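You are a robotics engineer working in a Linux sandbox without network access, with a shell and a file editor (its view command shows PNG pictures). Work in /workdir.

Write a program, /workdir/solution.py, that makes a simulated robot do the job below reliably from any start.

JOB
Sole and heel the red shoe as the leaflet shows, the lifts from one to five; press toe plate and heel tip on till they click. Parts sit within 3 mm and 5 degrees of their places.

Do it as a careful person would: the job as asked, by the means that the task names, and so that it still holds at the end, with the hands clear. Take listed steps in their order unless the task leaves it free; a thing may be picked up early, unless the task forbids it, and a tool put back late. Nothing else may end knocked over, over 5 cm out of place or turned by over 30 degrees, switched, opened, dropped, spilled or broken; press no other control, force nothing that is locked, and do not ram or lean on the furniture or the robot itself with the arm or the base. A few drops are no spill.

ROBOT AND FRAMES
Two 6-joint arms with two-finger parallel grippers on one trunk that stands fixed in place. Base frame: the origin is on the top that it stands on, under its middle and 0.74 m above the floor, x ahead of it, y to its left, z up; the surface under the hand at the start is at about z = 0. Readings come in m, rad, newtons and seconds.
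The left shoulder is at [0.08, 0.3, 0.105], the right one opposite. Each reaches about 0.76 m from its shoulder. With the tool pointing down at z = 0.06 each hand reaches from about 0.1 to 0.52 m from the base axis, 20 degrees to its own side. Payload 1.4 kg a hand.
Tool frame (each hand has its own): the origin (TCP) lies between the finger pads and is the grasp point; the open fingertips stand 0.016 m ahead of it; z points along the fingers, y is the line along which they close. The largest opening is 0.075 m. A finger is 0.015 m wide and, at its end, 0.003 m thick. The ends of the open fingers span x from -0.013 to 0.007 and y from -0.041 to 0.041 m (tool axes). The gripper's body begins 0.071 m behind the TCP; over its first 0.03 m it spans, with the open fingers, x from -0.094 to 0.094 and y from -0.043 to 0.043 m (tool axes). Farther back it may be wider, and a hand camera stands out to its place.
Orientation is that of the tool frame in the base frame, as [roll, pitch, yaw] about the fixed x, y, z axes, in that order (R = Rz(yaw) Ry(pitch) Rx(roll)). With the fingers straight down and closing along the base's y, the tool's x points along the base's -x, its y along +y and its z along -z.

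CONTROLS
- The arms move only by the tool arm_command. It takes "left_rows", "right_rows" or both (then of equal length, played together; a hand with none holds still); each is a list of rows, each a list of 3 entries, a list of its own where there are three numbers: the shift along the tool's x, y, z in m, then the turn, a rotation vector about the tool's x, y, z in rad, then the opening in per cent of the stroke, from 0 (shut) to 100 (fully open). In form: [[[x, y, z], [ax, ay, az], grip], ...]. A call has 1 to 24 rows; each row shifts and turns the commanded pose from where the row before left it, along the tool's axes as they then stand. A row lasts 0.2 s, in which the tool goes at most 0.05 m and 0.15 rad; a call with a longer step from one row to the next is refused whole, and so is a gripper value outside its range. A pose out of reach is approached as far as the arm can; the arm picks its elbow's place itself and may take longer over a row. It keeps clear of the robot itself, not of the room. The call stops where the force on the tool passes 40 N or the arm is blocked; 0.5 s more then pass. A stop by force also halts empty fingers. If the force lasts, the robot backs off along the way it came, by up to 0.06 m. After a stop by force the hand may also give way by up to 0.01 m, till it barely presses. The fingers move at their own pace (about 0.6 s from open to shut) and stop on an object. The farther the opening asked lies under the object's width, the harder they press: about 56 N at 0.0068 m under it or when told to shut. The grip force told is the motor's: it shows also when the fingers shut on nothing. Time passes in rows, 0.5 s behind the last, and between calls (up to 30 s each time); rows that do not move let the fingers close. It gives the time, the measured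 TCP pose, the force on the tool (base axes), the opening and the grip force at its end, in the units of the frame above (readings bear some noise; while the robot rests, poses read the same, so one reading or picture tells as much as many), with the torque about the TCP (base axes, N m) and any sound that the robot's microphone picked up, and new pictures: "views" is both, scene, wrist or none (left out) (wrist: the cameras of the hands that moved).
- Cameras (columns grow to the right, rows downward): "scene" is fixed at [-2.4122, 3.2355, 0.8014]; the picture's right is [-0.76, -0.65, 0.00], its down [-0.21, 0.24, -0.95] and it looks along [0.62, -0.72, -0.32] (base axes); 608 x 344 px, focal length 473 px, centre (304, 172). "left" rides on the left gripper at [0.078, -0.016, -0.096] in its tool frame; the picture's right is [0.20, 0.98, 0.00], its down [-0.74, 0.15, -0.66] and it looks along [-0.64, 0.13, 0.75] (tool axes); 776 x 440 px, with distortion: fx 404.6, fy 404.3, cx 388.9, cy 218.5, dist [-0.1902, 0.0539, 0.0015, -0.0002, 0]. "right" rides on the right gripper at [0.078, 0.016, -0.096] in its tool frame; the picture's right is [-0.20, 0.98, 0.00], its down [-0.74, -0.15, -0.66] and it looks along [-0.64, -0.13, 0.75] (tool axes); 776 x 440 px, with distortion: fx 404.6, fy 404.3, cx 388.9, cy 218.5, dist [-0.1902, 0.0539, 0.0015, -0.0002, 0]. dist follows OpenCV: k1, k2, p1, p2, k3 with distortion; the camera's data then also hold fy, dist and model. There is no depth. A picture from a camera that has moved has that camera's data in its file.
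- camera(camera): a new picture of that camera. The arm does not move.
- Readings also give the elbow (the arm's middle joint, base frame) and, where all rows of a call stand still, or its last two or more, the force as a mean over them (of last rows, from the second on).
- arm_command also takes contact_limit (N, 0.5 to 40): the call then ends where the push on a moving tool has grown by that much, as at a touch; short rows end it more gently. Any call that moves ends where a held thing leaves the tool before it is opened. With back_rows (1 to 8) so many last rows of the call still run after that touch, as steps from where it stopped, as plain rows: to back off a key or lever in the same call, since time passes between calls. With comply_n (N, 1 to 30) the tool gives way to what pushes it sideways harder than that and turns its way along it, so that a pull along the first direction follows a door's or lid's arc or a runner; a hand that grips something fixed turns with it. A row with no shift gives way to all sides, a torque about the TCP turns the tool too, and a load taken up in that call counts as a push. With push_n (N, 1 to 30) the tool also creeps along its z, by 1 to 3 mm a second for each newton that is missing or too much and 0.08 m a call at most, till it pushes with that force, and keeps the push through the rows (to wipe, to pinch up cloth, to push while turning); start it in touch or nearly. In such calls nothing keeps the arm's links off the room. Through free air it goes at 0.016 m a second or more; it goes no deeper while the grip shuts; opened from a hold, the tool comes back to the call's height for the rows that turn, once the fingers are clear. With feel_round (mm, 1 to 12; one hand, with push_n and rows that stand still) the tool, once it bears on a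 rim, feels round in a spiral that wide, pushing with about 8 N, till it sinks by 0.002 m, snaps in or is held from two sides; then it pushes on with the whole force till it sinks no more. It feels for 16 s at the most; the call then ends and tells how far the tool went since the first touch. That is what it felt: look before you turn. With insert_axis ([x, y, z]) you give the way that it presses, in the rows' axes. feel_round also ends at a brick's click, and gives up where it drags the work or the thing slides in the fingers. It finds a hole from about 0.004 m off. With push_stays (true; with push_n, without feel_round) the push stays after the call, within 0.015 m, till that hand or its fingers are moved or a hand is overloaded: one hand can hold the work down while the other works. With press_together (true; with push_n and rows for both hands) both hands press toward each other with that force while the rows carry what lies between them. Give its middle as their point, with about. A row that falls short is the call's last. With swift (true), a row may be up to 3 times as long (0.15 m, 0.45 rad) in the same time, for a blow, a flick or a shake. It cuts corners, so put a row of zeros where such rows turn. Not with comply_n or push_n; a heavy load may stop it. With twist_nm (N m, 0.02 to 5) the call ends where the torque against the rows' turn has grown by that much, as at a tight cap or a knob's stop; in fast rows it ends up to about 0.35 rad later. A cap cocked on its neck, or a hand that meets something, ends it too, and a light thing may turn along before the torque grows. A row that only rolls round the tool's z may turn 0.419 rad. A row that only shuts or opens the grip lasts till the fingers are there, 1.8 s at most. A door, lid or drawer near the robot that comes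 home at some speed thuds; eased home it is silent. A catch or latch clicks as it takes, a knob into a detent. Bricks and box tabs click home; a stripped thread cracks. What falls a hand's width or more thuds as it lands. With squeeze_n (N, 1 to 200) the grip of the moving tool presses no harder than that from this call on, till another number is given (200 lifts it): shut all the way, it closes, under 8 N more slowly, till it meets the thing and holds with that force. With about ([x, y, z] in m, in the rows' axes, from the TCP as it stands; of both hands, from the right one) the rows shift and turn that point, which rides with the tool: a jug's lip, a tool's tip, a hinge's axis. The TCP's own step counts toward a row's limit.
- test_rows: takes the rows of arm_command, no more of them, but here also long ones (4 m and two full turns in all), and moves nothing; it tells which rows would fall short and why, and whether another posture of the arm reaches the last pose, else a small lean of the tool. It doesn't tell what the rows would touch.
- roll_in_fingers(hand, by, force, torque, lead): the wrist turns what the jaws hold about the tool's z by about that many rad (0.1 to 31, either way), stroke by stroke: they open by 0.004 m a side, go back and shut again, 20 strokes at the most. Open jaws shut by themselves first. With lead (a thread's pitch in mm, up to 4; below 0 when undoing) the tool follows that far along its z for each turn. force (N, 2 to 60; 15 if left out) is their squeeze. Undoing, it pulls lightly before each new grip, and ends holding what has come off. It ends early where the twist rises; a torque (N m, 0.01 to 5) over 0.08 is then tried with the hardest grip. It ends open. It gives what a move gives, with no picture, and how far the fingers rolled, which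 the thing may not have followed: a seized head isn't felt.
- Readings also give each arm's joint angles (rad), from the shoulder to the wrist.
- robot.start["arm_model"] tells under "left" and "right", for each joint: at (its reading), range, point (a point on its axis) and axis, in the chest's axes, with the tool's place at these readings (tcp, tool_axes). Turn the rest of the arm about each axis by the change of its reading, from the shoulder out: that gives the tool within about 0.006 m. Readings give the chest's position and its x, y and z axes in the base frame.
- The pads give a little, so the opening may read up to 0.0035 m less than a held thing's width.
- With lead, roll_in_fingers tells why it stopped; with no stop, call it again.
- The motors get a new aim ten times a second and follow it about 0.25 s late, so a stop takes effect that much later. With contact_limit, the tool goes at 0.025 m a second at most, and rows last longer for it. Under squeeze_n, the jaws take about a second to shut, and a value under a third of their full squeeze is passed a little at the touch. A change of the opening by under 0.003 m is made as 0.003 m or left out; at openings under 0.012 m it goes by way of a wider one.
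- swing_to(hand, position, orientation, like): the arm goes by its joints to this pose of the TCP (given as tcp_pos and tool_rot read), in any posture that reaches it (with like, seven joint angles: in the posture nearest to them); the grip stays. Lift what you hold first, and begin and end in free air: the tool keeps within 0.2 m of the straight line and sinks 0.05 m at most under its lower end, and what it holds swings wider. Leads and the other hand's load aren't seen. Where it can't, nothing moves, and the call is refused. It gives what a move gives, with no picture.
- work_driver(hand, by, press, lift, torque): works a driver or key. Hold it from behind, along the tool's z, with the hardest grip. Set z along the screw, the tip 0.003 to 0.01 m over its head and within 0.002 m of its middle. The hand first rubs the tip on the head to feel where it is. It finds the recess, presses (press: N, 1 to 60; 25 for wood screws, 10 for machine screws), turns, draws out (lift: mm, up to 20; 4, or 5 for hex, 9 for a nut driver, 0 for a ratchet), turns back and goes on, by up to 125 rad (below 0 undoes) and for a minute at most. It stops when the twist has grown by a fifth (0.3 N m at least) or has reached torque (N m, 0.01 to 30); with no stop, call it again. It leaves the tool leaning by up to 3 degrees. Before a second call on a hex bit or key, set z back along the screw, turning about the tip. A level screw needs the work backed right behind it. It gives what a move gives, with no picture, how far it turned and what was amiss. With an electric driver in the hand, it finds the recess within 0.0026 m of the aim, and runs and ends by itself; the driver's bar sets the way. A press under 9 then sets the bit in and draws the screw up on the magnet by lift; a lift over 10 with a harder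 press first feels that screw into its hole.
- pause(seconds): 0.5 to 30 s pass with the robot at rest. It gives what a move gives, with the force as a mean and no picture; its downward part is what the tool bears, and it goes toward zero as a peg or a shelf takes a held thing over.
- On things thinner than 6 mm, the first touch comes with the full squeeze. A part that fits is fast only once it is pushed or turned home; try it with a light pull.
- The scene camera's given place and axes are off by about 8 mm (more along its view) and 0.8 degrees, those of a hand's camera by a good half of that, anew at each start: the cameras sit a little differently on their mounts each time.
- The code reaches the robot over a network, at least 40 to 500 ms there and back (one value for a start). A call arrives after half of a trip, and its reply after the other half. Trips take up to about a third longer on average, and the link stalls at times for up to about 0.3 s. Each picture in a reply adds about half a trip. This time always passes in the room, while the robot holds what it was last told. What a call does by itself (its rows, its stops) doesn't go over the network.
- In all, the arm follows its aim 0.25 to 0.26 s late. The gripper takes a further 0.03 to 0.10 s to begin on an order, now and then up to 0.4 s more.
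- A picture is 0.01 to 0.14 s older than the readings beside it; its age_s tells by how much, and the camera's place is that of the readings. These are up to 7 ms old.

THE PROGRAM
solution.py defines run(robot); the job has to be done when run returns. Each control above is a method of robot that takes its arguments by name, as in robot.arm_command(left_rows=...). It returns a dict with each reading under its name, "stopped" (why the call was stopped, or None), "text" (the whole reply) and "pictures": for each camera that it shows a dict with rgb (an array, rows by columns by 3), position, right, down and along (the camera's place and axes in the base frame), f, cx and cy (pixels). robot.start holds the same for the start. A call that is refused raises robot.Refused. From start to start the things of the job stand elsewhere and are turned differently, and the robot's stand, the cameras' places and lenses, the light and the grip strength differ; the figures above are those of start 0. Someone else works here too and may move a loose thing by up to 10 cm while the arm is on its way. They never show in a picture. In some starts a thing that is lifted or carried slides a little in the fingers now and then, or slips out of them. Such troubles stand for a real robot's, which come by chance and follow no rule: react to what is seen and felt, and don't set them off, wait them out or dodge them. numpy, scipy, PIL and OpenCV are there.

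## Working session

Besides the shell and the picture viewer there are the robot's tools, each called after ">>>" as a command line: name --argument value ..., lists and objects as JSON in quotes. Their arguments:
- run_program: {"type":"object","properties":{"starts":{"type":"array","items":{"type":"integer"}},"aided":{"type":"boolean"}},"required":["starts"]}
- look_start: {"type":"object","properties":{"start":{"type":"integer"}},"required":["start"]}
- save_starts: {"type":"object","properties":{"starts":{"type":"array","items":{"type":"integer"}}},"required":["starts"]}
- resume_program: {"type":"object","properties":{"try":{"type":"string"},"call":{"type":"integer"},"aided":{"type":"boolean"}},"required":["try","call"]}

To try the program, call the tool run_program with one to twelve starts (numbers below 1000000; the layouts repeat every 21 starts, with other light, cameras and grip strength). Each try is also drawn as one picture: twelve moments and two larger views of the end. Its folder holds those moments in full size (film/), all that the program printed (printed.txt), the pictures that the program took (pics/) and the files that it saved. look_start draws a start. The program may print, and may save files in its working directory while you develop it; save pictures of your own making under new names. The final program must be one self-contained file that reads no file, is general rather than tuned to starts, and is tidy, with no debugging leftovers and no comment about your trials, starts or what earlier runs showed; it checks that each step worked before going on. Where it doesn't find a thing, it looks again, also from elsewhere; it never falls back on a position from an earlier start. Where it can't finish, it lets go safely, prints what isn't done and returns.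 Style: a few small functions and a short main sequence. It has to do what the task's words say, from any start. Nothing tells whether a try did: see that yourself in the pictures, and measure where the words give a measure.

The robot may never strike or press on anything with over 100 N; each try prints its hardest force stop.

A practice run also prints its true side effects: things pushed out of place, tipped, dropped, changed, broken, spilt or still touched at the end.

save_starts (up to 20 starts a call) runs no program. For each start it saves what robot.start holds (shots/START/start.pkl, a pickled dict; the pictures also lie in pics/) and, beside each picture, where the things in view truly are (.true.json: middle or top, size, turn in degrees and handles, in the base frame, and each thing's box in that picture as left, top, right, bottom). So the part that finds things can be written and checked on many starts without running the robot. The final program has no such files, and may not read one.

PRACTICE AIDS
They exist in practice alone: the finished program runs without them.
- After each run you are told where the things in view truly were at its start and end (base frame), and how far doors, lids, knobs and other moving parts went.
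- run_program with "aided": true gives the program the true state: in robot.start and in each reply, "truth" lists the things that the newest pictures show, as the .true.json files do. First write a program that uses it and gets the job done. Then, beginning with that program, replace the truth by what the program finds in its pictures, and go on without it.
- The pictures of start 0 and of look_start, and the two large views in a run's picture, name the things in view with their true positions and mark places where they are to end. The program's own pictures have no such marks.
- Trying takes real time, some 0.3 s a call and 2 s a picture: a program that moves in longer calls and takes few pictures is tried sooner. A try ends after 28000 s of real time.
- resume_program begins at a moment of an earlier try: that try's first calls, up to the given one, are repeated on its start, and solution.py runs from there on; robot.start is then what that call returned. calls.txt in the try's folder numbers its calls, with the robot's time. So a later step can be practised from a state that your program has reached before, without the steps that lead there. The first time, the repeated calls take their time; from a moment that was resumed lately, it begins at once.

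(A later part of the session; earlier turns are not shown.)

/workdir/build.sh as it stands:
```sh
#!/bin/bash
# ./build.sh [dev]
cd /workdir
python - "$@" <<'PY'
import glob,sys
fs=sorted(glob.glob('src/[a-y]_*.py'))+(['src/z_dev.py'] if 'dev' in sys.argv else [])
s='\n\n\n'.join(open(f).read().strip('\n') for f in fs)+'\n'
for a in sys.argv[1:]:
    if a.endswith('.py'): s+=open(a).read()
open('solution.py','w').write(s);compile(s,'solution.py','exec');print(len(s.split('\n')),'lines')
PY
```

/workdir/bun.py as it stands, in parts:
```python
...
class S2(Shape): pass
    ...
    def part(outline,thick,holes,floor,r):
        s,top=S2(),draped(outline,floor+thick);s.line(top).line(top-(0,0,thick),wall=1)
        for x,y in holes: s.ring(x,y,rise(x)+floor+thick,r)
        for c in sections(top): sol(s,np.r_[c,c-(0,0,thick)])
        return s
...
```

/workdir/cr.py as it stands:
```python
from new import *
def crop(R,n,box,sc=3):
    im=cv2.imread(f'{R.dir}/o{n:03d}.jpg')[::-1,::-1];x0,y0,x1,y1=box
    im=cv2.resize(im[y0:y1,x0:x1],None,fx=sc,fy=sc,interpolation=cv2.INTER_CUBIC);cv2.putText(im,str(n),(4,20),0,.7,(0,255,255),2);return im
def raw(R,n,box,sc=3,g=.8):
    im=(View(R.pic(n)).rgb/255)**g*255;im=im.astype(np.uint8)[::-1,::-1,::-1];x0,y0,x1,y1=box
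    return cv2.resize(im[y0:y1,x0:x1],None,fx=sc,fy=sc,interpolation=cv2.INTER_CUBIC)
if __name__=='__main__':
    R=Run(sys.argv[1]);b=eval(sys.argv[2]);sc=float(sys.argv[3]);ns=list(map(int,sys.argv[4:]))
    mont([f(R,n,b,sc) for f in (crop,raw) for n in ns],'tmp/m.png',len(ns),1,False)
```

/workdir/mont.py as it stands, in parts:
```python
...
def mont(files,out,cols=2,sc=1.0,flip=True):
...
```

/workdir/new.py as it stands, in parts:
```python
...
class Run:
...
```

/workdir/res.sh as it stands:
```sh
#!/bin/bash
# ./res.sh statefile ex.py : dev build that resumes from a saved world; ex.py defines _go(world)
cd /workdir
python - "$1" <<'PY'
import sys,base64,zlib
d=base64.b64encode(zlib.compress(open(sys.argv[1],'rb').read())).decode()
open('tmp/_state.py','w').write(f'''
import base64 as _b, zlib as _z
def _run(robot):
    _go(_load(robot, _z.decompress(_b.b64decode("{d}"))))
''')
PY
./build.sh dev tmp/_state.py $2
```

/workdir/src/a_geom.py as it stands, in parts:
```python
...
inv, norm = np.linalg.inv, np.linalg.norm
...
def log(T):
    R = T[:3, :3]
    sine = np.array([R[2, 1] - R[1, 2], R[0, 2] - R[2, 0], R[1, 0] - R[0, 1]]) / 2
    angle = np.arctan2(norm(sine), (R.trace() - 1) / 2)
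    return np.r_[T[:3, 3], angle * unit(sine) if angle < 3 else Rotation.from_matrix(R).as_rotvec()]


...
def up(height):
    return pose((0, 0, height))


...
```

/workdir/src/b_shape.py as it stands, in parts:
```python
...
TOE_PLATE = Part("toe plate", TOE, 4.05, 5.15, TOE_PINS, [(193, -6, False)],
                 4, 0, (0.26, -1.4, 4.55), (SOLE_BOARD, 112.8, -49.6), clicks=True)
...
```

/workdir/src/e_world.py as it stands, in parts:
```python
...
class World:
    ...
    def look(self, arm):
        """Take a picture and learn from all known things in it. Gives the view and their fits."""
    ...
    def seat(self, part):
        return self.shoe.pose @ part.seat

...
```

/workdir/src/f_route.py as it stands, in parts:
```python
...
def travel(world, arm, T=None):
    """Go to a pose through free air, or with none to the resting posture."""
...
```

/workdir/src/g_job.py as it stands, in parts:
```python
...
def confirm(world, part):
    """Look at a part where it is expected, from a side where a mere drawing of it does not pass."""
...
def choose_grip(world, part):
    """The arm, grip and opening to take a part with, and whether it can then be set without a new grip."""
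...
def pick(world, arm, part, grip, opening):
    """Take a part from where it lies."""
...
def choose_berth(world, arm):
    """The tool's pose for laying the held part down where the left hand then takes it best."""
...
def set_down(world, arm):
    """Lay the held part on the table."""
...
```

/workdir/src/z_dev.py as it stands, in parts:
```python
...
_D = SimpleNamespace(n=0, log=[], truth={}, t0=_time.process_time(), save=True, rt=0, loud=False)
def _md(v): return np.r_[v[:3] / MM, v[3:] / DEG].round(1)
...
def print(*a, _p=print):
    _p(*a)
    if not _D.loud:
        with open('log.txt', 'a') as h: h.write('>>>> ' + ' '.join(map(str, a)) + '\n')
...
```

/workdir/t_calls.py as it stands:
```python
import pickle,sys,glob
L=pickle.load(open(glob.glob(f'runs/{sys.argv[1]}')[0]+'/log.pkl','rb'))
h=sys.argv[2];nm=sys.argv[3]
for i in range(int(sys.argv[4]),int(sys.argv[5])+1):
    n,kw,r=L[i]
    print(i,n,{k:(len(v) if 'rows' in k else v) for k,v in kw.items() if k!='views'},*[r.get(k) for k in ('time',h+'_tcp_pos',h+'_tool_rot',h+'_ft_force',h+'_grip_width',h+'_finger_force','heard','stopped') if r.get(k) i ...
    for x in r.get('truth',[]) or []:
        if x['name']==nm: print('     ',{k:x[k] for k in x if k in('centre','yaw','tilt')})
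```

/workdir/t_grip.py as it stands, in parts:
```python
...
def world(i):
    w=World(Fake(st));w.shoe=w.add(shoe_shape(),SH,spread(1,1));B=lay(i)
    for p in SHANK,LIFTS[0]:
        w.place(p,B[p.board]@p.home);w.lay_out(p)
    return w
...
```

```bash
cd /workdir; for d in runs/02[0-2]_*; do echo "== $d $(grep -c . $d/log.txt)"; grep -v "head pan" $d/log.txt | awk '/fit_part/{p=$0; sub(/.*fit_part /,"",p)} /  held .*moved/{ s=$0; gsub(/[][]/," ",s); n=split(s,a," "); m=0; for(i=6;i<=8;i++){v=a[i]<0?-a[i]:a[i]; if(v>m)m=v}; r=0; for(i=9;i<=11;i++){v=a[i]<0?-a[i]:a[i]; if(v>r)r=v}; if(m>0.9||r>1.5) print p": "$0} /slipped/{print p": "$0}' | cut -c1-150 | head -14; done
```

```text
== runs/020_start1 277
shank: [75 110s]   held 0.87/0.6 moved [-0.  -0.1 -1.   0.7  1.1  0.3] w 0.0147
sole: [149 195s]   held 0.88/0.5 moved [1.  0.  0.2 0.6 3.  0.2] w 0.0519
toe plate: [281 378s]   held 0.88/1.0 moved [-0.  -0.1 -0.  -1.8  0.8  0.3] w 0.0225
toe plate: [324 461s]   held 0.83/0.9 moved [ 0.   0.1  0.3 -4.2  0.5 -0.4] w 0.0222
toe plate: [343 483s]   held 0.87/0.9 moved [ -0.1  -0.2   0.4 -21.4   1.9   0. ] w 0.0222
== runs/020_start13 159
shank: [53 101s]   held 0.83/0.6 moved [ 0.2  0.2  1.3  0.  -1.   0. ] w 0.0147
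== runs/020_start2 334
shank: [93 135s]   held 0.86/0.6 moved [ 0.3 -0.2 -1.  -0.6  0.1 -0.3] w 0.015
cork filler: >>>> The cork filler slipped from the fingers.
== runs/020_start6 702
shank: [49 81s]   held 0.87/0.6 moved [ 0.5  0.4  1.4 -0.2 -1.1  0. ] w 0.0146
heel tip: [702 1012s]   held 0.77/1.1 moved [ 0.5  2.4 -1.4  1.4 -0.9 -1.3] w 0.0526
heel tip: [736 1063s]   held 0.65/1.1 moved [-1.  -1.2 -1.   8.5 -0.7 -1.1] w 0.0515
heel tip: [738 1065s]   held 0.64/1.2 moved [ 0.7 -3.1  3.6 -2.1  0.9  0.9] w 0.0538
heel tip: [842 1277s]   held 0.70/1.2 moved [ 1.7 -1.2  0.3  5.6  3.2  1.4] w 0.0534
== runs/020_start7 400
sole: [153 204s]   held 0.88/0.5 moved [-0.3 -0.   0.3  0.2  3.8  0.1] w 0.0523
toe plate: [271 349s]   held 0.79/0.9 moved [ 0.2  1.2  0.  -0.1  0.8  1.8] w 0.0218
toe plate: [279 359s]   held 0.78/0.9 moved [-0.1  0.7  0.3 -0.7 -3.6  0.2] w 0.0221
toe plate: [285 364s]   held 0.83/0.9 moved [ 0.3 -0.2  1.  -1.7 -4.1 -0.2] w 0.0221
toe plate: [343 540s]   held 0.79/0.9 moved [-0.  -0.4  0.2  1.6 -0.1 -0.4] w 0.0224
toe plate: >>>> The toe plate slipped from the fingers.
toe plate: [495 822s]   held 0.90/0.9 moved [-0.1  0.3  0.3 -5.5  2.   0.6] w 0.0224
toe plate: [514 855s]   held 0.89/0.9 moved [ 0.  -0.3  0.1 -1.7  0.2  0. ] w 0.0224
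== runs/020_start8 561
shank: [53 84s]   held 0.84/0.6 moved [ 0.3  0.1  1.  -0.2 -1.1  0. ] w 0.0146
toe plate: [300 408s]   held 0.78/0.9 moved [-0.1 -0.1  0.4 -3.6  1.5  0.2] w 0.0224
== runs/021_start1 13
== runs/022_start1 540
toe plate: >>>> The toe plate slipped from the fingers.
heel tip: [654 813s]   held 0.64/0.8 moved [-0.  -0.8 -1.1 -0.4  0.1 -0.4] w 0.0528
== runs/022_start25 496
toe plate: >>>> The toe plate slipped from the fingers.
toe plate: [222 234s]   held 0.71/0.9 moved [0.1 0.4 0.8 1.7 4.7 1. ] w 0.0222
toe plate: [291 312s]   held 0.81/0.9 moved [ 0.1 -0.5  0.4 -2.2 -2.4  0.8] w 0.0223
toe plate: >>>> The toe plate slipped from the fingers.
== runs/022_start26 504
sole: [189 266s]   held 0.88/0.5 moved [0.5 0.  0.2 0.6 2.1 0.4] w 0.0519
== runs/022_start30 460
shank: [154 206s]   held 0.64/0.6 moved [ 6.7 -1.1 -2.8 -5.3 -5.8 -2. ] w 0.0144
shank: [169 223s]   held 0.63/0.6 moved [-2.2  0.2  3.1  0.3 -1.3  0.3] w 0.0144
shank: [177 229s]   held 0.73/0.6 moved [-2.2  0.   2.1 -1.4 -0.2 -1. ] w 0.0144
== runs/022_start31 1169
shank: [69 94s]   held 0.87/0.6 moved [-0.2  0.1  1.  -0.6 -1.9  0.1] w 0.0145
heel tip: [1136 1222s]   held 0.87/0.8 moved [ 0.3  1.8 -2.5  0.7 -3.9 -2.9] w 0.0525
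heel tip: [1176 1273s]   held 0.78/0.8 moved [-0.4 -4.9  1.3 10.1  1.5  1. ] w 0.0534
heel tip: [1178 1275s]   held 0.65/0.8 moved [ 0.4  1.  -0.3 -2.1 -1.1 -1.7] w 0.0534
heel tip: [1182 1279s]   held 0.67/0.8 moved [ 0.   1.2 -0.5 -2.8 -0.6 -0.1] w 0.0534
heel tip: [1188 1288s]   held 0.59/0.8 moved [ 0.3 -1.   1.3  1.1  0.8 -1.3] w 0.0536
heel tip: [1194 1293s]   held 0.74/0.8 moved [-0.3  0.3  0.2 -3.   0.1  1.3] w 0.0536
heel tip: [1220 1315s]   held 0.75/0.9 moved [-0.2 -3.6  1.2  7.9  1.1  0.2] w 0.0536
heel tip: [1222 1316s]   held 0.66/0.8 moved [ 0.1  2.1 -0.5 -7.8 -1.4 -0.3] w 0.0536
heel tip: [1230 1323s]   held 0.67/0.8 moved [ 0.3 -0.3 -0.1  2.  -0.1 -1.2] w 0.0536
heel tip: [1234 1326s]   held 0.72/0.8 moved [-0.5 -0.3  0.3 -1.7  0.4  2. ] w 0.0536
== runs/022_start7 714
```

```bash
cd /workdir; ls runs/022_start26/*.pkl | tr '\n' ' '; grep -v "head pan" runs/022_start26/log.txt | grep -E "fit_part|grip |berth|insert" | cut -c1-170; grep -v "head pan" runs/022_start31/log.txt | grep -v "hardest press" | awk '/fit_part heel tip/{f=1} f' | awk '/insert heel/{g=1} g' | cut -c1-230 | sed 's/lift[0-9]:[^ ]* //g' | head -90
```

```text
runs/022_start26/log.pkl runs/022_start26/state_103_pick.pkl runs/022_start26/state_131_pick.pkl runs/022_start26/state_144_insert.pkl runs/022_start26/state_169_fit_part.pkl runs/022_start26/state_172_pick.pkl runs/022_start26/state_187_insert.pkl runs/022_start26/state_213_fit_part.pkl runs/022_start26/state_216_pick.pkl runs/022_start26/state_229_insert.pkl runs/022_start26/state_248_fit_part.pkl runs/022_start26/state_252_pick.pkl runs/022_start26/state_280_pick.pkl runs/022_start26/state_293_insert.pkl runs/022_start26/state_311_fit_part.pkl runs/022_start26/state_315_pick.pkl runs/022_start26/state_33_fit_part.pkl runs/022_start26/state_344_pick.pkl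 runs/022_start26/state_363_insert.pkl runs/022_start26/state_387_fit_part.pkl runs/022_start26/state_391_pick.pkl runs/022_start26/state_39_pick.pkl runs/022_start26/state_418_pick.pkl runs/022_start26/state_431_insert.pkl runs/022_start26/state_447_fit_part.pkl runs/022_start26/state_451_pick.pkl runs/022_start26/state_479_pick.pkl runs/022_start26/state_494_insert.pkl runs/022_start26/state_514_fit_part.pkl runs/022_start26/state_518_pick.pkl runs/022_start26/state_52_insert.pkl runs/022_start26/state_552_pick.pkl runs/022_start26/state_569_insert.pkl runs/022_start26/state_597_fit_part.pkl runs/022_start26/state_601_pick.pkl runs/022_start26/state_629_pick.pkl runs/022_start26/state_642_insert.pkl runs/022_start26/state_84_fit_part.pkl [33 67s] fit_part shank
[38 78s] choose_grip shank
[39 78s]   grip left tilt 15 [  0.   0.   0.   0.   0. 180.] (np.float64(0.028), True) at [215.6 417.1  27.6  -0.   -0.2 -88. ]
[52 94s] insert shank
[84 131s] fit_part cork filler
[86 136s] choose_grip cork filler
[103 136s]   grip left tilt 5 [ 0.1 -0.   0.   0.   0.  90. ] (np.float64(0.062161747177262236), False) at [220.  299.2  20.8   0.   -0.2 -88.2]
[118 161s] choose_berth left
[119 161s]   berth [200. 100.  -0.  -0.   0. 160.]
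[130 184s] choose_grip cork filler
[131 184s]   grip left tilt 15 [ 0.1 -0.   0.   0.   0.  90. ] (np.float64(0.062161747177262236), True) at [201.4  97.5   1.3   0.3   0.4 160.4]
[144 204s] insert cork filler
[169 235s] fit_part sole
[171 241s] choose_grip sole
[172 241s]   grip left tilt 15 [  0.    0.2   0.    0.    0.  180. ] (np.float64(0.06545653961172188), True) at [329.4 390.9  28.   -0.2   0.  -87.8]
[187 260s] insert sole
[213 291s] fit_part toe plate
[215 297s] choose_grip toe plate
[216 297s]   grip left tilt 18 [ 0. -0.  0.  0.  0. 90.] (np.float64(0.03577740740740741), True) at [222.5 239.   20.4  -0.    0.2 -87.8]
[229 312s] insert toe plate
[248 339s] fit_part lift 1
[251 347s] choose_grip lift 1
[252 347s]   grip right tilt 15 [ 0.2 -0.   0.   0.   0.  90. ] (np.float64(0.072695), False) at [ 217.2 -147.4   21.4    0.3   -0.4  -96.6]
[265 365s] choose_berth right
[268 365s]   berth [ 200.  100.    0.   -0.   -0. -100.]
[279 392s] choose_grip lift 1
[280 392s]   grip left tilt 15 [ 0.2 -0.   0.   0.   0.  90. ] (np.float64(0.072695), True) at [ 200.9   99.8    1.8    0.3   -0.2 -100.2]
[293 410s] insert lift 1
[311 434s] fit_part lift 2
[314 443s] choose_grip lift 2
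[315 443s]   grip right tilt 5 [ 0.1 -0.   0.   0.   0.  90. ] (np.float64(0.07140149999999999), False) at [142.7 -47.4  21.3  -0.3   0.  -96.2]
[329 465s] choose_berth right
[332 465s]   berth [ 180.  100.    0.    0.   -0. -100.]
[343 494s] choose_grip lift 2
[344 494s]   grip left tilt 15 [ 0.1 -0.   0.   0.   0.  90. ] (np.float64(0.07140149999999999), True) at [ 180.   102.1    2.4    0.3   -0.1 -100.8]
[363 514s] insert lift 2
[387 542s] fit_part lift 3
[390 550s] choose_grip lift 3
[391 550s]   grip right tilt 15 [ 0.1 -0.   0.   0.   0.  90. ] (np.float64(0.07020749999999999), False) at [311.9 -67.   20.7   0.1  -0.2 -96.3]
[404 569s] choose_berth right
[406 569s]   berth [ 200.  100.    0.   -0.   -0. -100.]
[417 597s] choose_grip lift 3
[418 597s]   grip left tilt 15 [ 0.1 -0.   0.   0.   0.  90. ] (np.float64(0.07020749999999999), True) at [ 201.    99.1    1.2    0.2   -0.2 -100.1]
[431 615s] insert lift 3
[447 636s] fit_part lift 4
[450 644s] choose_grip lift 4
[451 644s]   grip right tilt 15 [ 0.1 -0.   0.   0.   0.  90. ] (np.float64(0.069113), False) at [ 132.6 -140.3   21.3   -0.3    0.   -96.3]
[464 664s] choose_berth right
[467 664s]   berth [ 200.  100.    0.   -0.   -0. -100.]
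[478 691s] choose_grip lift 4
[479 691s]   grip left tilt 15 [ 0.1 -0.   0.   0.   0.  90. ] (np.float64(0.069113), True) at [ 199.7  101.9    1.5   -0.1    0.  -100. ]
[494 711s] insert lift 4
[514 735s] fit_part lift 5
[517 743s] choose_grip lift 5
[518 743s]   grip right tilt 15 [ 0.1 -0.   0.   0.   0.  90. ] (np.float64(0.0678195), False) at [227.  -58.9  21.   -0.1   0.  -96.3]
[537 767s] choose_berth right
[540 767s]   berth [ 200.  100.    0.   -0.   -0. -100.]
[551 794s] choose_grip lift 5
[552 794s]   grip left tilt 15 [ 0.1 -0.   0.   0.   0.  90. ] (np.float64(0.0678195), True) at [200.  103.3   1.3  -0.    0.  -99.9]
[569 816s] insert lift 5
[597 849s] fit_part heel tip
[600 856s] choose_grip heel tip
[601 856s]   grip right tilt 15 [ 0.1 -0.   0.   0.   0.  90. ] (np.float64(0.0668245), False) at [ 301.5 -160.3   20.8   -0.3    0.5  -96.1]
[614 876s] choose_berth right
[617 876s]   berth [ 200.  100.    0.   -0.   -0. -100.]
[628 905s] choose_grip heel tip
[629 905s]   grip left tilt 15 [ 0.1 -0.   0.   0.   0.  90. ] (np.float64(0.0668245), True) at [199.3 103.1   0.4  -0.    0.  -99.8]
[642 924s] insert heel tip
[1166 1262s] insert heel tip
[1168 1267s]   look l shoe:0.57/0.8 loc [ 0.8 -0.3  0.4] F [-1.3  0.5 -0.2]  seat [ 1.1 -2.8 22.3 -0.2 -0.1  0.1] T[ 1.6 -3.4 23.7] yaw 0 tilt 0
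[1170 1268s]   held 0.75/0.8 moved [-0.4  0.   0.  -0.  -0.1 -0.1] w 0.0536
[1170 1268s]   look l shoe:0.62/0.8 loc [ 0.1 -0.4  0. ] F [ 3.5 -1.9  2.3]  seat [-0.   1.3 10.8 -0.  -0.  -0.3] T[-0.4  0.6 11.7] yaw 0 tilt 0
[1172 1270s]   look l shoe:0.61/0.8 loc [ 0.1 -0.2  0.2] F [ 3.1 -0.5  1.4]  seat [-0.7  1.1 10.3  0.1  0.1 -0.3] T[-0.4  0.6 10.7] yaw 0 tilt 0
[1172 1270s] thread heel tip
[1174 1272s]   look l shoe:0.62/0.9 loc [-0.1 -0.3 -0.1] F [ 2.1 -2.1  2.1]  seat [-0.8  0.7  5.9  0.1 -0.1 -0.1] T[-0.4 -0.4  6.7] yaw 0 tilt 0
[1176 1273s]     check 0.78/0.8 True [-0.6 -4.8  1.3 10.1  1.4  0.6]
[1176 1273s]   held 0.78/0.8 moved [-0.4 -4.9  1.3 10.1  1.5  1. ] w 0.0534
[1176 1273s]   look l shoe:0.60/0.8 loc [0.2 0.  0.3] F [-2.7  1.  -1.2]  seat [-1.2 -4.5  6.7 10.1  1.5  0.7] T[-0.4 -0.4  6.7] yaw 0 tilt 0
[1178 1275s]     check 0.66/0.8 True [ 0.4  1.  -0.3 -2.1 -1.1 -1.7]
[1178 1275s]   held 0.65/0.8 moved [ 0.4  1.  -0.3 -2.1 -1.1 -1.7] w 0.0534
[1178 1275s]   look l shoe:0.62/0.8 loc [ 0.9 -0.2  0.5] F [-3.9  1.  -2.5]  seat [ 0.7  1.2  5.3 -1.7 -0.7 -1.1] T[0.6 4.6 4.7] yaw 0 tilt 10
[1180 1277s]   look l shoe:0.61/0.8 loc [0.6 0.3 0.5] F [3.6 0.4 2.6]  seat [ 0.3  0.2  6.2 -0.6 -0.4 -0.1] T[-0.4  3.6  5.7] yaw 1 tilt 9
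[1182 1279s]     check 0.59/0.8 False [-0.   0.  -0.  -0.1 -0.1  0.2]
[1182 1279s]     check 0.71/0.8 True [ 0.   1.2 -0.6 -2.8 -0.7 -0. ]
[1182 1279s]   held 0.67/0.8 moved [ 0.   1.2 -0.5 -2.8 -0.6 -0.1] w 0.0534
[1182 1279s]   look l shoe:0.61/0.8 loc [0.5 0.2 0.2] F [ 2.8 -1.3 13. ]  seat [ 0.4  0.5  2.9 -2.7 -1.1 -0.4] T[0.6 2.6 3.7] yaw 1 tilt 8
[1188 1288s]     check 0.50/0.8 False [ 0.1  0.2  0.4  0.1  0.2 -0.4]
[1188 1288s]     check 0.58/0.8 True [ 0.3 -1.   1.3  1.1  0.8 -1.3]
[1188 1288s]   held 0.59/0.8 moved [ 0.3 -1.   1.3  1.1  0.8 -1.3] w 0.0536
[1188 1288s]   look l shoe:0.58/0.8 loc [ 0.1 -0.   0.1] F [4.3 0.  2.5]  seat [ 1.3 -0.9  9.3  0.8  0.8 -1.4] T[0.6 2.6 8.7] yaw 1 tilt 6
[1190 1290s]   look l shoe:0.60/0.8 loc [0.8 0.2 0.5] F [ 1.4 -1.2  2.2]  seat [-0.9 -0.1  5.8  0.3  0.4  0.1] T[-1.4  3.6  5.7] yaw 2 tilt 6
[1192 1291s]   look l shoe:0.59/0.8 loc [ 0.7 -0.1  0.1] F [-3.1  1.  -2.5]  seat [-0.5  0.2  5.4  0.1  0.1  0.2] T[-0.4  3.6  4.7] yaw 3 tilt 6
[1194 1293s]     check 0.75/0.8 True [-0.3  0.3  0.2 -3.   0.1  1.4]
[1194 1293s]   held 0.74/0.8 moved [-0.3  0.3  0.2 -3.   0.1  1.3] w 0.0536
[1194 1293s]   look l shoe:0.59/0.8 loc [ 0.2 -0.2 -0.2] F [ 2.   0.  13.8]  seat [-0.4  1.3  3.9 -2.6  0.   1.5] T[-0.4  3.6  3.7] yaw 3 tilt 6
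[1196 1295s]   look l shoe:0.58/0.8 loc [ 0.2 -0.   0.1] F [ 0.1 -0.1 -2.6]  seat [ 0.2 -0.   7.2 -0.8 -0.3  0.2] T[-0.4  2.6  6.7] yaw 1 tilt 4
[1198 1296s]   look l shoe:0.60/0.8 loc [ 0.1 -0.1  0.2] F [ 2.5 -0.6  2. ]  seat [ 0.2  0.3  6.5  0.2  0.1 -0.1] T[-0.4  3.6  5.7] yaw 1 tilt 3
[1200 1298s]   look l shoe:0.61/0.8 loc [-0.3 -0.1 -0.3] F [ 1.6  0.  13.4]  seat [ 0.2  0.7  4.   0.7 -0.2 -0.1] T[0.6 3.6 3.7] yaw 1 tilt 2
[1202 1300s]     check 0.58/0.8 False [ 0.  -0.1  0.   0.1  0.  -0.2]
[1202 1300s]     check 0.58/0.8 False [ 0.  -0.1  0.   0.1  0.  -0.2]
[1202 1300s]   held 0.58/0.8 moved [ 0.  -0.1  0.   0.2  0.  -0.1] w 0.0536
[1202 1300s]   look l shoe:0.62/0.8 loc [0.4 0.1 0.2] F [-3.4  2.4 -3.1]  seat [-0.  -0.3  8.   0.3  0.  -0.1] T[-0.4  2.6  6.7] yaw 1 tilt 3
[1204 1302s]     check 0.58/0.8 False [-0.  -0.1  0.   0.1  0.  -0.2]
[1204 1302s]     check 0.58/0.8 False [-0.  -0.1  0.   0.1  0.  -0.2]
[1204 1302s]   held 0.57/0.8 moved [-0. -0.  0.  0. -0. -0.] w 0.0536
[1204 1302s]   look l shoe:0.60/0.8 loc [ 0.3 -0.   0.1] F [ 1.4 -1.1  1.4]  seat [-0.2 -0.6  6.4  0.1  0.1 -0.1] T[-0.4  2.6  5.7] yaw 1 tilt 3
[1206 1304s]   held 0.75/0.8 moved [-0.   0.1 -0.  -0.2 -0.   0.3] w 0.0536
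[1206 1304s]   look l shoe:0.62/0.8 loc [ 0.  -0.2 -0.3] F [ 1.3 -0.2 13. ]  seat [-0.4 -0.6  4.1  0.1 -0.1  0.3] T[-0.4  1.6  3.7] yaw 1 tilt 3
[1208 1305s]     check 0.57/0.8 False [ 0.  -0.   0.   0.   0.  -0.2]
[1208 1305s]     check 0.57/0.8 False [ 0.  -0.   0.   0.   0.  -0.2]
[1208 1305s]   held 0.57/0.8 moved [ 0.  -0.   0.   0.1  0.  -0.3] w 0.0536
[1208 1305s]   look l shoe:0.60/0.8 loc [ 0.3 -0.2  0.2] F [-0.5 -0.6 -2.2]  seat [ 0.   0.1  8.   0.1 -0.  -0.2] T[-0.4  2.6  6.7] yaw 1 tilt 3
[1210 1307s]   look l shoe:0.60/0.8 loc [-0.   0.1  0. ] F [ 2.1 -0.1  2.3]  seat [ 0.  -0.2  5.3 -0.3  0.3 -0.2] T[-0.4  2.6  4.7] yaw 1 tilt 4
[1212 1308s]   look l shoe:0.60/0.8 loc [0.1 0.1 0.1] F [ 0.6 -0.5 -1.1]  seat [ 0.4 -0.3  5.4 -0.4  0.2  0. ] T[0.6 2.6 4.7] yaw 1 tilt 4
[1214 1310s]   look l shoe:0.59/0.8 loc [-0.2  0.1 -0.2] F [ 1.2  0.4 13. ]  seat [ 0.5  0.2  4.1  0.7 -0.2 -0.1] T[0.6 2.6 3.7] yaw 1 tilt 3
[1216 1312s]     check 0.54/0.8 False [ 0.   0.1 -0.  -0.1  0.  -0.1]
[1216 1312s]     check 0.54/0.8 False [ 0.   0.1 -0.  -0.1  0.  -0.1]
[1216 1312s]   held 0.54/0.8 moved [ 0.   0.1 -0.  -0.1 -0.  -0. ] w 0.0536
[1216 1312s]   look l shoe:0.58/0.8 loc [0.4 0.1 0.2] F [-4.4  1.8 -4. ]  seat [ 0.7  0.4  8.2  0.  -0.  -0. ] T[0.6 3.6 7.7] yaw 1 tilt 3
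[1218 1313s]   look l shoe:0.60/0.8 loc [ 0.3 -0.   0.4] F [ 1.3 -2.3  0.9]  seat [ 0.  -0.2  6.1 -0.1  0.1  0.1] T[0.6 2.6 5.7] yaw 1 tilt 3
[1220 1315s]     check 0.75/0.9 True [-0.2 -3.5  1.2  7.9  1.1  0.1]
[1220 1315s]   held 0.75/0.9 moved [-0.2 -3.6  1.2  7.9  1.1  0.2] w 0.0536
[1220 1315s]   look l shoe:0.64/0.7 loc [ 0.7 -0.   0.5] F [ 0.1 -1.4  0.6]  seat [-1.3 -4.6  6.1  7.7  1.2  0.4] T[-1.4  1.6  4.7] yaw 1 tilt 4
[1222 1316s]     check 0.66/0.8 True [ 0.1  2.1 -0.5 -7.8 -1.4 -0.3]
[1222 1316s]   held 0.66/0.8 moved [ 0.1  2.1 -0.5 -7.8 -1.4 -0.3] w 0.0536
[1222 1316s]   look l shoe:0.61/0.7 loc [ 0.9 -0.1  0.4] F [-3.2 -0.4 -3.5]  seat [-1.1  2.6  5.4 -7.2 -1.4 -0.2] T[-0.4  7.6  3.7] yaw 1 tilt 11
[1224 1318s]   look l shoe:0.58/0.8 loc [0.7 0.1 0.4] F [3.5 0.8 2. ]  seat [-0.4  0.2  6.4 -0.5 -0.4 -0.3] T[-0.4  4.6  4.7] yaw 1 tilt 4
[1226 1320s]     check 0.75/0.8 True [ 0.1  0.7 -0.2 -1.5 -0.4 -0.4]
[1226 1320s]   held 0.75/0.8 moved [ 0.2  0.7 -0.2 -1.4 -0.4 -0.6] w 0.0536
[1226 1320s]   look l shoe:0.58/0.8 loc [ 0.3 -0.1  0.1] F [ 1.9 -0.2 15.4]  seat [-0.1  0.3  4.3 -1.2 -1.2 -0.8] T[0.6 3.6 3.7] yaw 1 tilt 3
[1228 1321s]     check 0.52/0.8 False [ 0.   0.1 -0.  -0.2 -0.   0.1]
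[1228 1321s]     check 0.52/0.8 False [ 0.   0.1 -0.  -0.2 -0.   0.1]
[1228 1321s]   held 0.53/0.8 moved [ 0.   0.1 -0.  -0.2 -0.   0.1] w 0.0536
[1228 1321s]   look l shoe:0.57/0.8 loc [0.  0.2 0.2] F [-0.1  1.  -0.9]  seat [ 0.1  0.7  8.9 -0.2  0.1 -0.1] T[-0.4  4.6  7.7] yaw 2 tilt 2
[1230 1323s]     check 0.66/0.8 True [ 0.3 -0.1 -0.2  1.8 -0.2 -1.2]
[1230 1323s]   held 0.67/0.8 moved [ 0.3 -0.3 -0.1  2.  -0.1 -1.2] w 0.0536
[1230 1323s]   look l shoe:0.59/0.8 loc [ 0.2 -0.2  0.1] F [ 1.6 -1.5  1.7]  seat [ 0.2  0.5  6.8  1.7 -0.  -1.2] T[-0.4  4.6  5.7] yaw 2 tilt 3
[1232 1324s]   look l shoe:0.60/0.7 loc [ 0.2 -0.   0. ] F [-3.1  0.5 -1.6]  seat [-0.3  1.9  5.2  0.2  0.1 -0.1] T[-0.4  5.6  3.7] yaw 3 tilt 4
[1234 1326s]     check 0.74/0.8 True [-0.5 -0.2  0.4 -1.8  0.4  2. ]
[1234 1326s]   held 0.72/0.8 moved [-0.5 -0.3  0.3 -1.7  0.4  2. ] w 0.0536
[1234 1326s]   look l shoe:0.57/0.7 loc [ 0.1  0.1 -0. ] F [ 1.  -0.2 16.6]  seat [-0.9  1.5  4.4 -0.8  0.2  2. ] T[-0.4  5.6  3.7] yaw 3 tilt 3
[1236 1328s]     check 0.59/0.8 False [-0.  -0.1 -0.   0.1  0.  -0. ]
[1236 1328s]     check 0.59/0.8 False [-0.  -0.1 -0.   0.1  0.  -0. ]
[1236 1328s]   held 0.59/0.8 moved [-0.  -0.1 -0.   0.1  0.  -0. ] w 0.0536
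[1236 1328s]   look l shoe:0.59/0.8 loc [0.1 0.1 0.2] F [-0.3 -0.2 -2.1]  seat [ 0.1  0.   7.4 -0.  -0.   0.3] T[0.6 3.6 5.7] yaw 1 tilt 2
[1238 1329s]   look l shoe:0.63/0.8 loc [-0.2  0.4 -0. ] F [ 1.8 -0.5  2. ]  seat [ 0.  -2.   5.8 -0.2  0.1  0. ] T[-0.4  1.6  3.7] yaw 1 tilt 2
[1240 1331s]   look l shoe:0.61/0.8 loc [-0.5  0.1 -0.4] F [-0.2  0.8 16.1]  seat [ 0.1 -1.7  5.   0.6 -0.3 -0.2] T[0.6 1.6 3.7] yaw 1 tilt 1
[1242 1333s]     check 0.58/0.8 False [ 0.  -0.1  0.   0.1  0.1 -0.1]
[1242 1333s]     check 0.58/0.8 False [ 0.  -0.1  0.   0.1  0.1 -0.1]
[1242 1333s]   held 0.58/0.8 moved [-0.  -0.1  0.   0.2  0.  -0. ] w 0.0536
[1242 1333s]   look l shoe:0.61/0.8 loc [ 0.1 -0.4 -0. ] F [-2.9  0.2 -3.1]  seat [ 0.2 -0.2  7.3  0.2 -0.1 -0.1] T[0.6 3.6 5.7] yaw 1 tilt 2
[1242 1333s]    thread -> False
[1242 1333s] set_down left
[1242 1333s] choose_berth left
[1244 1333s]   berth [180.  100.    1.7   0.    0.  180. ]
[1246 1339s]     check 0.51/0.8 False [-0.   0.  -0.  -0.   0.  -0.1]
[1246 1339s]     check 0.51/0.8 False [-0.   0.  -0.  -0.   0.  -0.1]
[1246 1339s]   held 0.51/0.8 moved [-0.   0.1 -0.  -0.1 -0.   0. ] w 0.0536
```

```bash
cd /workdir; python cr.py 022_start31 "(330,170,630,420)" 1.7 1174 1176 1202
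```

```text
(no output)
```

View /workdir/tmp/m.png

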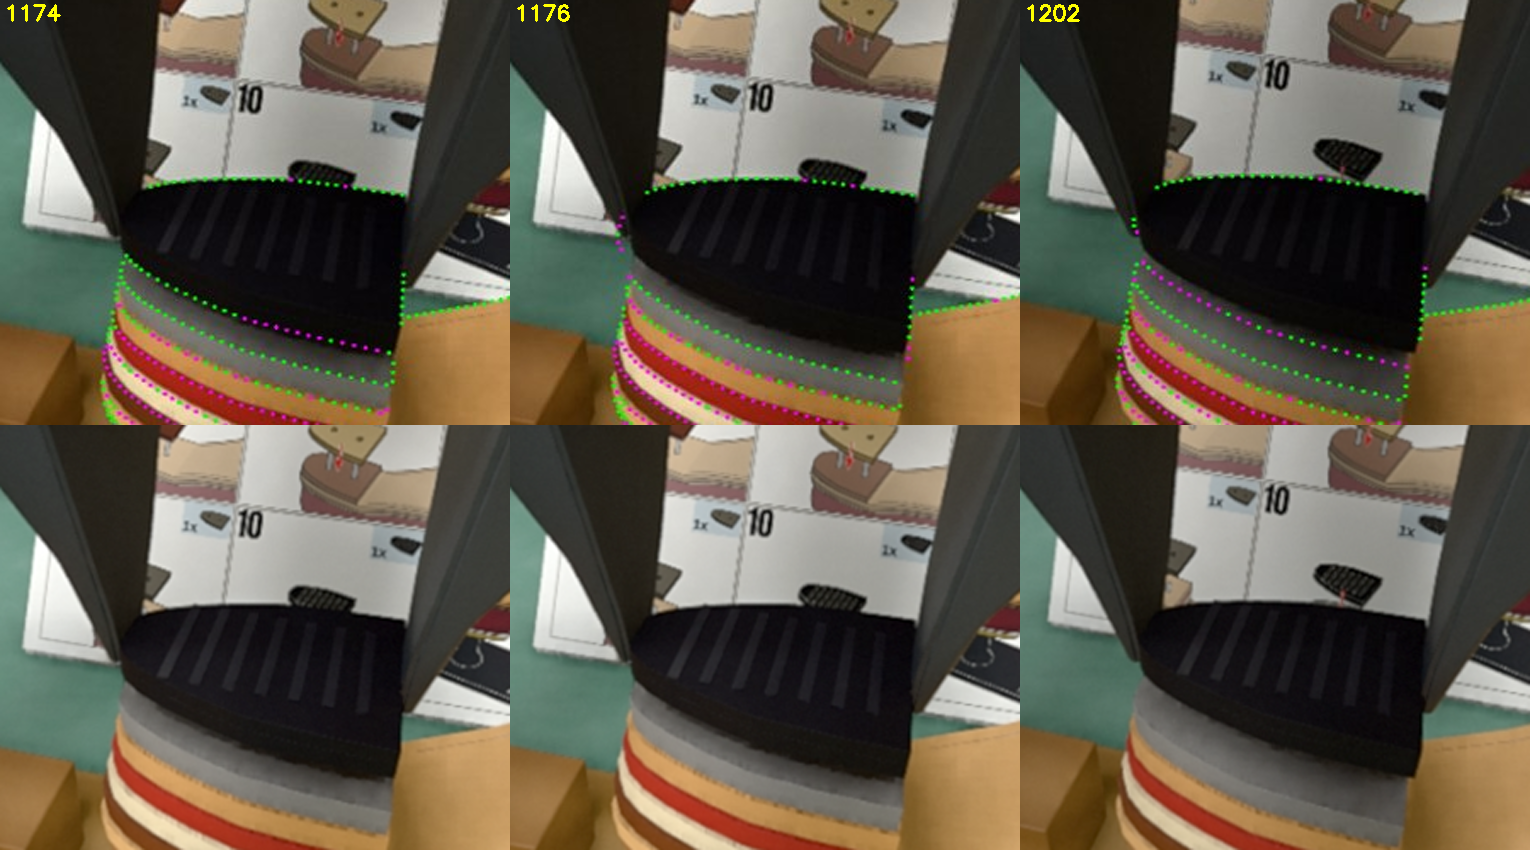

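```bash
cd /workdir; cat > ex1.py <<'E'

def _go(world):
    _D.loud=True
    arm=world.left;part=TOE_PLATE
    for rnd in range(2):
        a, grip, opening, direct = choose_grip(world, part)
        pick(world, a, part, grip, opening)
        g0=arm.grasp
        T=choose_berth(world,arm)
        for k in range(4):
            for goal in (up(part.entry + 0.03) @ world.seat(part) @ inv(arm.grasp), up(0.04)@T):
                travel(world, arm, goal)
            world.look(arm)
            print('drift',_md(log(inv(g0)@arm.grasp)),arm.width)
        set_down(world,arm)
        confirm(world,part)
E
./res.sh runs/022_start26/state_216_pick.pkl ex1.py
```

```text
1576 lines
```

>>> resume_program --try "022_start26" --call 216 --aided true

```text
start 26: the program ran to its end; ended at 420 s after 67 calls; force stops 0; side effects: none; picture: runs/023_start26/film.png
truly, at the start (base frame, m): cork filler middle [0.235, 0.298, 0.022], turned -88.0 degrees; leather sole middle [0.341, 0.355, 0.04], turned -88.0 degrees; heel lift middle [0.23, -0.149, 0.023], turned -96.0 degrees; heel lift middle [0.156, -0.049, 0.023], turned -96.0 degrees; heel lift middle [0.324, -0.069, 0.023], turned -96.0 degrees; heel lift middle [0.145, -0.142, 0.023], turned -96.0 degrees; heel lift middle [0.24, -0.06, 0.023], turned -96.0 degrees; toe plate middle [0.237, 0.238, 0.022], turned -88.0 degrees; rubber heel tip middle [0.314, -0.162, 0.023], turned -96.0 degrees; leaflet middle [0.547, 0.242, 0.133], turned -89.0 degrees; parts board middle [0.283, 0.353, 0.027], turned -88.0 degrees; parts board middle [0.235, -0.108, 0.01], turned -96.0 degrees
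truly, at the end (base frame, m): leather sole middle [0.339, 0.115, 0.139], turned -90.0 degrees; heel lift middle [0.156, -0.049, 0.023], turned -96.0 degrees; heel lift middle [0.324, -0.069, 0.023], turned -96.0 degrees; heel lift middle [0.145, -0.142, 0.023], turned -96.0 degrees; heel lift middle [0.24, -0.06, 0.023], turned -96.0 degrees; toe plate middle [0.253, 0.178, 0.002], turned 39.0 degrees; rubber heel tip middle [0.314, -0.162, 0.023], turned -96.0 degrees; parts board middle [0.283, 0.353, 0.027], turned -88.0 degrees; parts board middle [0.235, -0.108, 0.01], turned -96.0 degrees; leaflet middle [0.547, 0.242, 0.133], turned -89.0 degrees
^^^^^^^^^^^^^^^^^^^^^^^^^^^^^^^^^^^^^^^^^^^^^^^^^^^^^^^^^^^^^^^^^^^^^^^^^^^^^^^^^^^^^^^^^^^^^^^^^^^^^^^^^^^^^^^^^^^^^^^^^^^^^^^^^^^^^^^^^^^^^^^^^^^^^^^^^^^^^^^^^^^^^^^^^^^^^^^^^^^^^^^^^^^^^^^^^^^^^^^^^^^^^^^^^^^^^^^^^^^^^^^^^^^^^^^^^^^^^^^^^^^^^^^^^^^^^^^^^^^^^^^^^^^^^^^^^^^^^^^^^^^^^^^^^^^^^^^^^^^^^^^^^^^^^^^^^^^^^^^^^^^^^^^^^^^^^^^^^^^^^^^^^^^^^^^^^^^^^^^^^^^^^^^^^^^^^^^^^^^^^^^^^^^^^^^^^^^^^^^^^^^^^^^^^^^^^^^^^^^^^^^^^^^^^^^^^^^^^^^^^^^^^^^^^^^^^^^^^^^^^^^^^^^^^^^^^^^^^^^^^^^^^^^^^^^^^^^^^^^^^^^^^^^^^^^^^^^^^^^^^^^^^^^^^^^^^^^^^^^^^^^^^^^^^^^^^^^^^^^^^^^^^^^^^^^^^^^^^^^^^^^^^^^^^^^^^^^^^^^^^^^^^^^^^^^^^^^^^^^^^^^^^^^^^^^^^^^^^^^^^^^^^^^^^^^^^^^^^^^^^^^^^^^^^^^^^^^^^^^^^^^^^^^^^^^^^^^^^^^^^^^^^^^^^^^^^^^^^^^^^^^^^^^^^^^^^^^^^^^^^^^^^^^^^^^^^^^^^^^^^^^^^^^^^^^^^^^^^^^^^^^^^^^^^^^^^^^^^^^^^^^^^^^^^^^^^^^^^^^^^^^^^^^^^^^^^^^^^^^^^^^^^^^^^^^^^^^^^^^^^^^^^^^^^^^^^^^^^^^^^^^^^^^^^^^^^^^^^^^^^^^^^^^^^^^^^^^^^^^^^^^^^^^^^^^^^^^^^^^^^^^^^^^^^^^^^^^^^^^^^^^^^^^^^^^^^^^^^^^^^^^^^^^^^^^^^^^^^^^^^^^^^^^^^^^^^^^^^^^^^^^^^^^^^^^^^^^^^^^^^^^^^^^^^^^^^^^^^^^^^^^^^^^^^^^^^^^^^^^^^^^^^^^^^^^^^^^^^^^^^^^^^^^^^^^^^^^^^^^^^^^^^^^^^^^^^^^^^^^^^^^^^^^^^^^^^^^^^^^^^^^^^^^^^^^^^^^^^^^^^^^^^^^^^^^^^^^^^^^^^^^^^^^^^^^^^^^^^^^^^^^^^^^^^^^^^^^^^^^^^^^^^^^^^^^^^^^^^^^^^^^^^^^^^^^^^^^^^^^^^^^^^^^^^^^^^^^^^^^^^^^^^^^^^^^^^^^^^^^^^^^^^^^^^^^^^^^^^^^^^^^^^^^^^^^^^^^^^^^^^^^^^^^^^^^^^^^^^^^^^^^^^^^^^^^^^^^^^^^^^^^^^^^^^^^^^^^^^^^^^^^^^^^^^^^^^^^^^^^^^^^^^^^^^^^^^^^^^^^^^^^^^^^^^^^^^^^^^^^^^^^^^^^^^^^^^^^^^^^^^^^^^^^^^^^^^^^^^^^^^^^^^^^^^^^^^^^^^^^^^^^^^^^^^^^^^^^^^^^^^^^^^^^^^^^^^^^^^^^^^^^^^^^^^^^^^^^^^^^^^^^^^^^^^^^^^^^^^^^^^^^^^^^^^^^^^^^^^^^^^^^^^^^^^^^^^^^^^^^^^^^^^^^^^^^^^^^^^^^^^^^^^^^^^^^^^^^^^^^^^^^^^^^^^^^^^^^^^^^^^^^^^^^^^^^^^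^^^
  File "solution.py", line 1571, in _go
    travel(world, arm, goal)
    ~~~~~~^^^^^^^^^^^^^^^^^^
  File "solution.py", line 1010, in travel
    if not arm.swing(*([q] if direct else way_out(world, arm, arm.q)[1:] + way_out(world, arm, q)[::-1])):
           ~~~~~~~~~^^^^^^^^^^^^^^^^^^^^^^^^^^^^^^^^^^^^^^^^^^^^^^^^^^^^^^^^^^^^^^^^^^^^^^^^^^^^^^^^^^^^^
  File "solution.py", line 702, in swing
    return self.follow(way)
           ~~~~~~~~~~~^^^^^
  File "solution.py", line 692, in follow
    return self.send(self.rows(way), **options)
           ~~~~~~~~~^^^^^^^^^^^^^^^^^^^^^^^^^^^
  File "solution.py", line 684, in send
    raise Missed(f"The {self.held.name} slipped from the fingers.")
<run_path>.Missed: The toe plate slipped from the fingers.

cpu 8
```

```bash
cd /workdir; grep -v "^ *File\|^ *~\|^ *\^" runs/023_start26/printed.txt | cut -c1-200 | head -70; python t_calls.py 023_start26 left "toe plate" 55 67 | cut -c1-220
```

```text
[0 0s] choose_grip toe plate
[1 0s]   grip left tilt 18 [ 0. -0.  0.  0.  0. 90.] (np.float64(0.03577740740740741), True) at [222.5 239.   20.4  -0.    0.2 -87.8]
[1 0s] pick left toe plate  
[4 302s]   look l shoe:0.90/0.2 toepl:0.86/1.2 loc [ 0.1 -0.4  0.2] F [ 2.7 -2.1  1. ] 
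[6 304s]   look l toepl:0.87/1.2 loc [ 0.  -0.2  0.1] F [0.1 1.1 1.4] 
[9 307s]   look l toepl:0.87/1.2 loc [ 0.2 -0.5  0.2] F [ 0.3 -0.9  1.5] 
[11 309s]   look l toepl:0.87/1.2 loc [-0.   0.   0.1] F [2.3 0.  2. ] 
[14 313s]   look l  loc [0. 0. 0.] F [-1.3 -1.3 -2.5] 
[14 313s] choose_berth left
[15 313s]   berth [200. 100.   0.   0.   0. 160.]
[19 326s]   look l lift2:0.96/0.6 lift3:0.86/1.3 lift4:0.82/1.0 loc [-0.1 -0.1  0. ] F [ 0.8 -2.9  1.2] 
drift [ 0.   0.  -0.  -0.1 -0.   0.1] 0.0223
[24 342s]   look l lift2:0.95/0.7 lift3:0.87/1.3 lift4:0.81/1.1 heelt:0.94/0.3 loc [ 0.   0.2 -0.2] F [-0.2 -0.1  1.1] 
drift [ 0.   0.  -0.  -0.1 -0.1  0.1] 0.0223
[29 358s]   look l lift2:0.96/0.7 lift3:0.87/1.3 lift4:0.83/1.2 loc [-0.1  0.  -0.1] F [-1.5  1.5 -0.9] 
drift [-0.   0.   0.  -0.1 -0.1  0.1] 0.0223
[34 373s]   look l lift2:0.96/0.6 lift3:0.87/1.3 lift4:0.83/1.0 loc [ 0.1  0.1 -0.1] F [ 1.1 -2.7  0.4] 
drift [-0.   0.  -0.  -0.1 -0.1  0.2] 0.0223
[34 373s] set_down left
[34 373s] choose_berth left
[35 373s]   berth [200. 100.   0.   0.  -0. 160.]
[37 376s]   look l lift2:0.94/0.6 lift3:0.86/1.3 lift4:0.80/1.1 heelt:0.95/0.4 loc [ 0.3  0.4 -0.1] F [ 1.7 -0.7 -0.1] 
[39 380s]    !! stopped in row 6 (left hand): the force on the tool changed by as much as w []
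[39 380s] let_go left
[43 384s]   look l lift2:0.95/1.3 lift5:0.80/0.9 toepl:0.92/1.2 loc [-0.   0.5 -0.2] F [ 1.2 -1.9 -0.5] 
[43 384s] confirm toe plate
[45 391s]   look l lift1:0.83/0.4 lift2:0.94/1.3 lift3:0.94/0.7 lift4:0.92/0.5 toepl:0.76/1.3 loc [0.  0.2 0.2] F [-0.7  0.1  1.5] 
[45 391s]    confirm -> True
[45 391s] choose_grip toe plate
[46 391s]   grip left tilt 18 [ 0. -0.  0.  0.  0. 90.] (np.float64(0.03577740740740741), True) at [199.3  98.7   1.   -0.1  -0.  159.7]
[46 391s] pick left toe plate  
[49 399s]   look l lift1:0.74/1.1 lift2:0.97/1.3 lift3:0.94/0.4 lift4:0.81/1.3 lift5:0.89/0.9 toepl:0.89/1.2 loc [-0.1 -0.1 -0. ] F [-2.8  3.3 -1.4] 
[51 401s]   look l lift2:0.94/1.3 lift5:0.82/0.9 toepl:0.93/1.2 loc [-0.2  0.1 -0.1] F [-1.2  1.3  1.7] 
[54 405s]   look l lift2:0.92/1.0 toepl:0.91/1.2 loc [-0.1  0.1 -0.1] F [-0.2 -0.4  0.9] 
[56 407s]   look l toepl:0.92/1.2 loc [0.2 0.4 0. ] F [ 1.9 -1.   8.4] 
[58 408s]   look l toepl:0.91/1.2 loc [ 0.   0.2 -0.1] F [-1.4  2.3  2.8] 
[60 410s]   look l toepl:0.92/1.2 loc [0.2 0.2 0. ] F [ 3.7 -2.6  2.6] 
[62 412s]   look l toepl:0.92/1.2 loc [ 0.1  0.3 -0.1] F [-1.2  1.2 -0.2] 
[65 415s]   held 0.86/0.9 moved [-0.   0.  -0.1 -0.3 -0.  -0.1] w 0.0223
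[65 415s]   look l lift2:0.93/0.8 lift3:0.84/1.2 loc [-0.  -0.1  0.1] F [ 0.2 -0.3 -2.8] 
[65 415s] choose_berth left
[66 415s]   berth [200. 100.   0.  -0.   0. 160.]
[67 419s]    !! stopped in row 10 (left hand): the held thing left the tool; the commanded  ['heard: thud']
Traceback (most recent call last):
<run_path>.Missed: The toe plate slipped from the fingers.
Traceback (most recent call last):
<run_path>.Missed: The toe plate slipped from the fingers.

cpu 8
55 arm_command {'left_rows': 1, 'contact_limit': 12} 406.6 [0.2078, 0.0847, 0.0257] [3.086, 0.379, 1.211] [1.9, -1.0, 8.4] 0.0358 0.0
      {'centre': [0.213, 0.097, 0.002], 'yaw': 159.0, 'tilt': 0}
56 camera {'camera': 'left'}
      {'centre': [0.213, 0.097, 0.002], 'yaw': 159.0, 'tilt': 0}
57 arm_command {'left_rows': 1, 'contact_limit': 12} 408.2 [0.2082, 0.0852, 0.0258] [3.086, 0.379, 1.215] [-1.4, 2.3, 2.8] 0.0358 0.0
      {'centre': [0.213, 0.097, 0.002], 'yaw': 159.0, 'tilt': 0}
58 camera {'camera': 'left'}
      {'centre': [0.213, 0.097, 0.002], 'yaw': 159.0, 'tilt': 0}
59 arm_command {'left_rows': 1, 'contact_limit': 12} 409.9 [0.2075, 0.0848, 0.0261] [3.082, 0.38, 1.213] [3.7, -2.6, 2.6] 0.0357 0.1
      {'centre': [0.213, 0.097, 0.002], 'yaw': 159.0, 'tilt': 0}
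60 camera {'camera': 'left'}
      {'centre': [0.213, 0.097, 0.002], 'yaw': 159.0, 'tilt': 0}
61 arm_command {'left_rows': 1, 'contact_limit': 12} 411.6 [0.2074, 0.085, 0.0259] [3.082, 0.38, 1.213] [-1.2, 1.2, -0.2] 0.0358 0.1
      {'centre': [0.213, 0.097, 0.002], 'yaw': 159.0, 'tilt': 0}
62 camera {'camera': 'left'}
      {'centre': [0.213, 0.097, 0.002], 'yaw': 159.0, 'tilt': 0}
63 arm_command {'left_rows': 2, 'squeeze_n': 200} 413.7 [0.2048, 0.0873, 0.0254] [3.098, 0.379, 1.222] [0.6, -1.1, 2.8] 0.0223 50.0
      {'centre': [0.21, 0.098, 0.002], 'yaw': 159.0, 'tilt': 0}
64 arm_command {'left_rows': 2} 414.9 [0.2028, 0.0917, 0.0431] [3.112, 0.372, 1.23] [0.2, -0.3, -2.8] 0.0223 49.8
      {'centre': [0.207, 0.102, 0.02], 'yaw': 159.0, 'tilt': 1}
65 camera {'camera': 'left'}
      {'centre': [0.207, 0.102, 0.02], 'yaw': 159.0, 'tilt': 1}
66 test_rows {'left_rows': 2}
      {'centre': [0.207, 0.102, 0.02], 'yaw': 159.0, 'tilt': 1}
67 arm_command {'left_rows': 24} 419.4 [0.2133, 0.1522, 0.2193] [2.929, 0.246, 1.501] [-0.3, -1.0, 0.7] 0.0 38.5 thud stopped in row 10 (left hand): the held thing left the tool; the commanded pose is now the measured on
      {'centre': [0.253, 0.178, 0.002], 'yaw': 39.0, 'tilt': 180}
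```

```bash
cd /workdir; ls runs/023_start26/pics | head -40 | tr '\n' ' '; python - <<'E'
from cr import *
A=Run('023_start26');B=Run('022_start1');C=Run('022_start25')
b=(400,230,560,350)
mont([raw(A,14,b,3),raw(A,34,b,3),raw(A,65,b,3),raw(B,207,b,3),raw(B,233,b,3),raw(B,256,b,3),raw(C,196,b,3),raw(C,253,b,3),raw(C,389,b,3)],'tmp/m.png',3,1,False)
E
```

```text
254_left.json 254_left.png 256_left.json 256_left.png 259_left.json 259_left.png 261_left.json 261_left.png 264_left.json 264_left.png 270_left.json 270_left.png 276_left.json 276_left.png 282_left.json 282_left.png 287_left.json 287_left.png 291_left.json 291_left.png 297_left.json 297_left.png 299_left.json 299_left.png 304_left.json 304_left.png 306_left.json 306_left.png 309_left.json 309_left.png 311_left.json 311_left.png 313_left.json 313_left.png 315_left.json 315_left.png 317_left.json 317_left.png 320_left.json 320_left.png 
```

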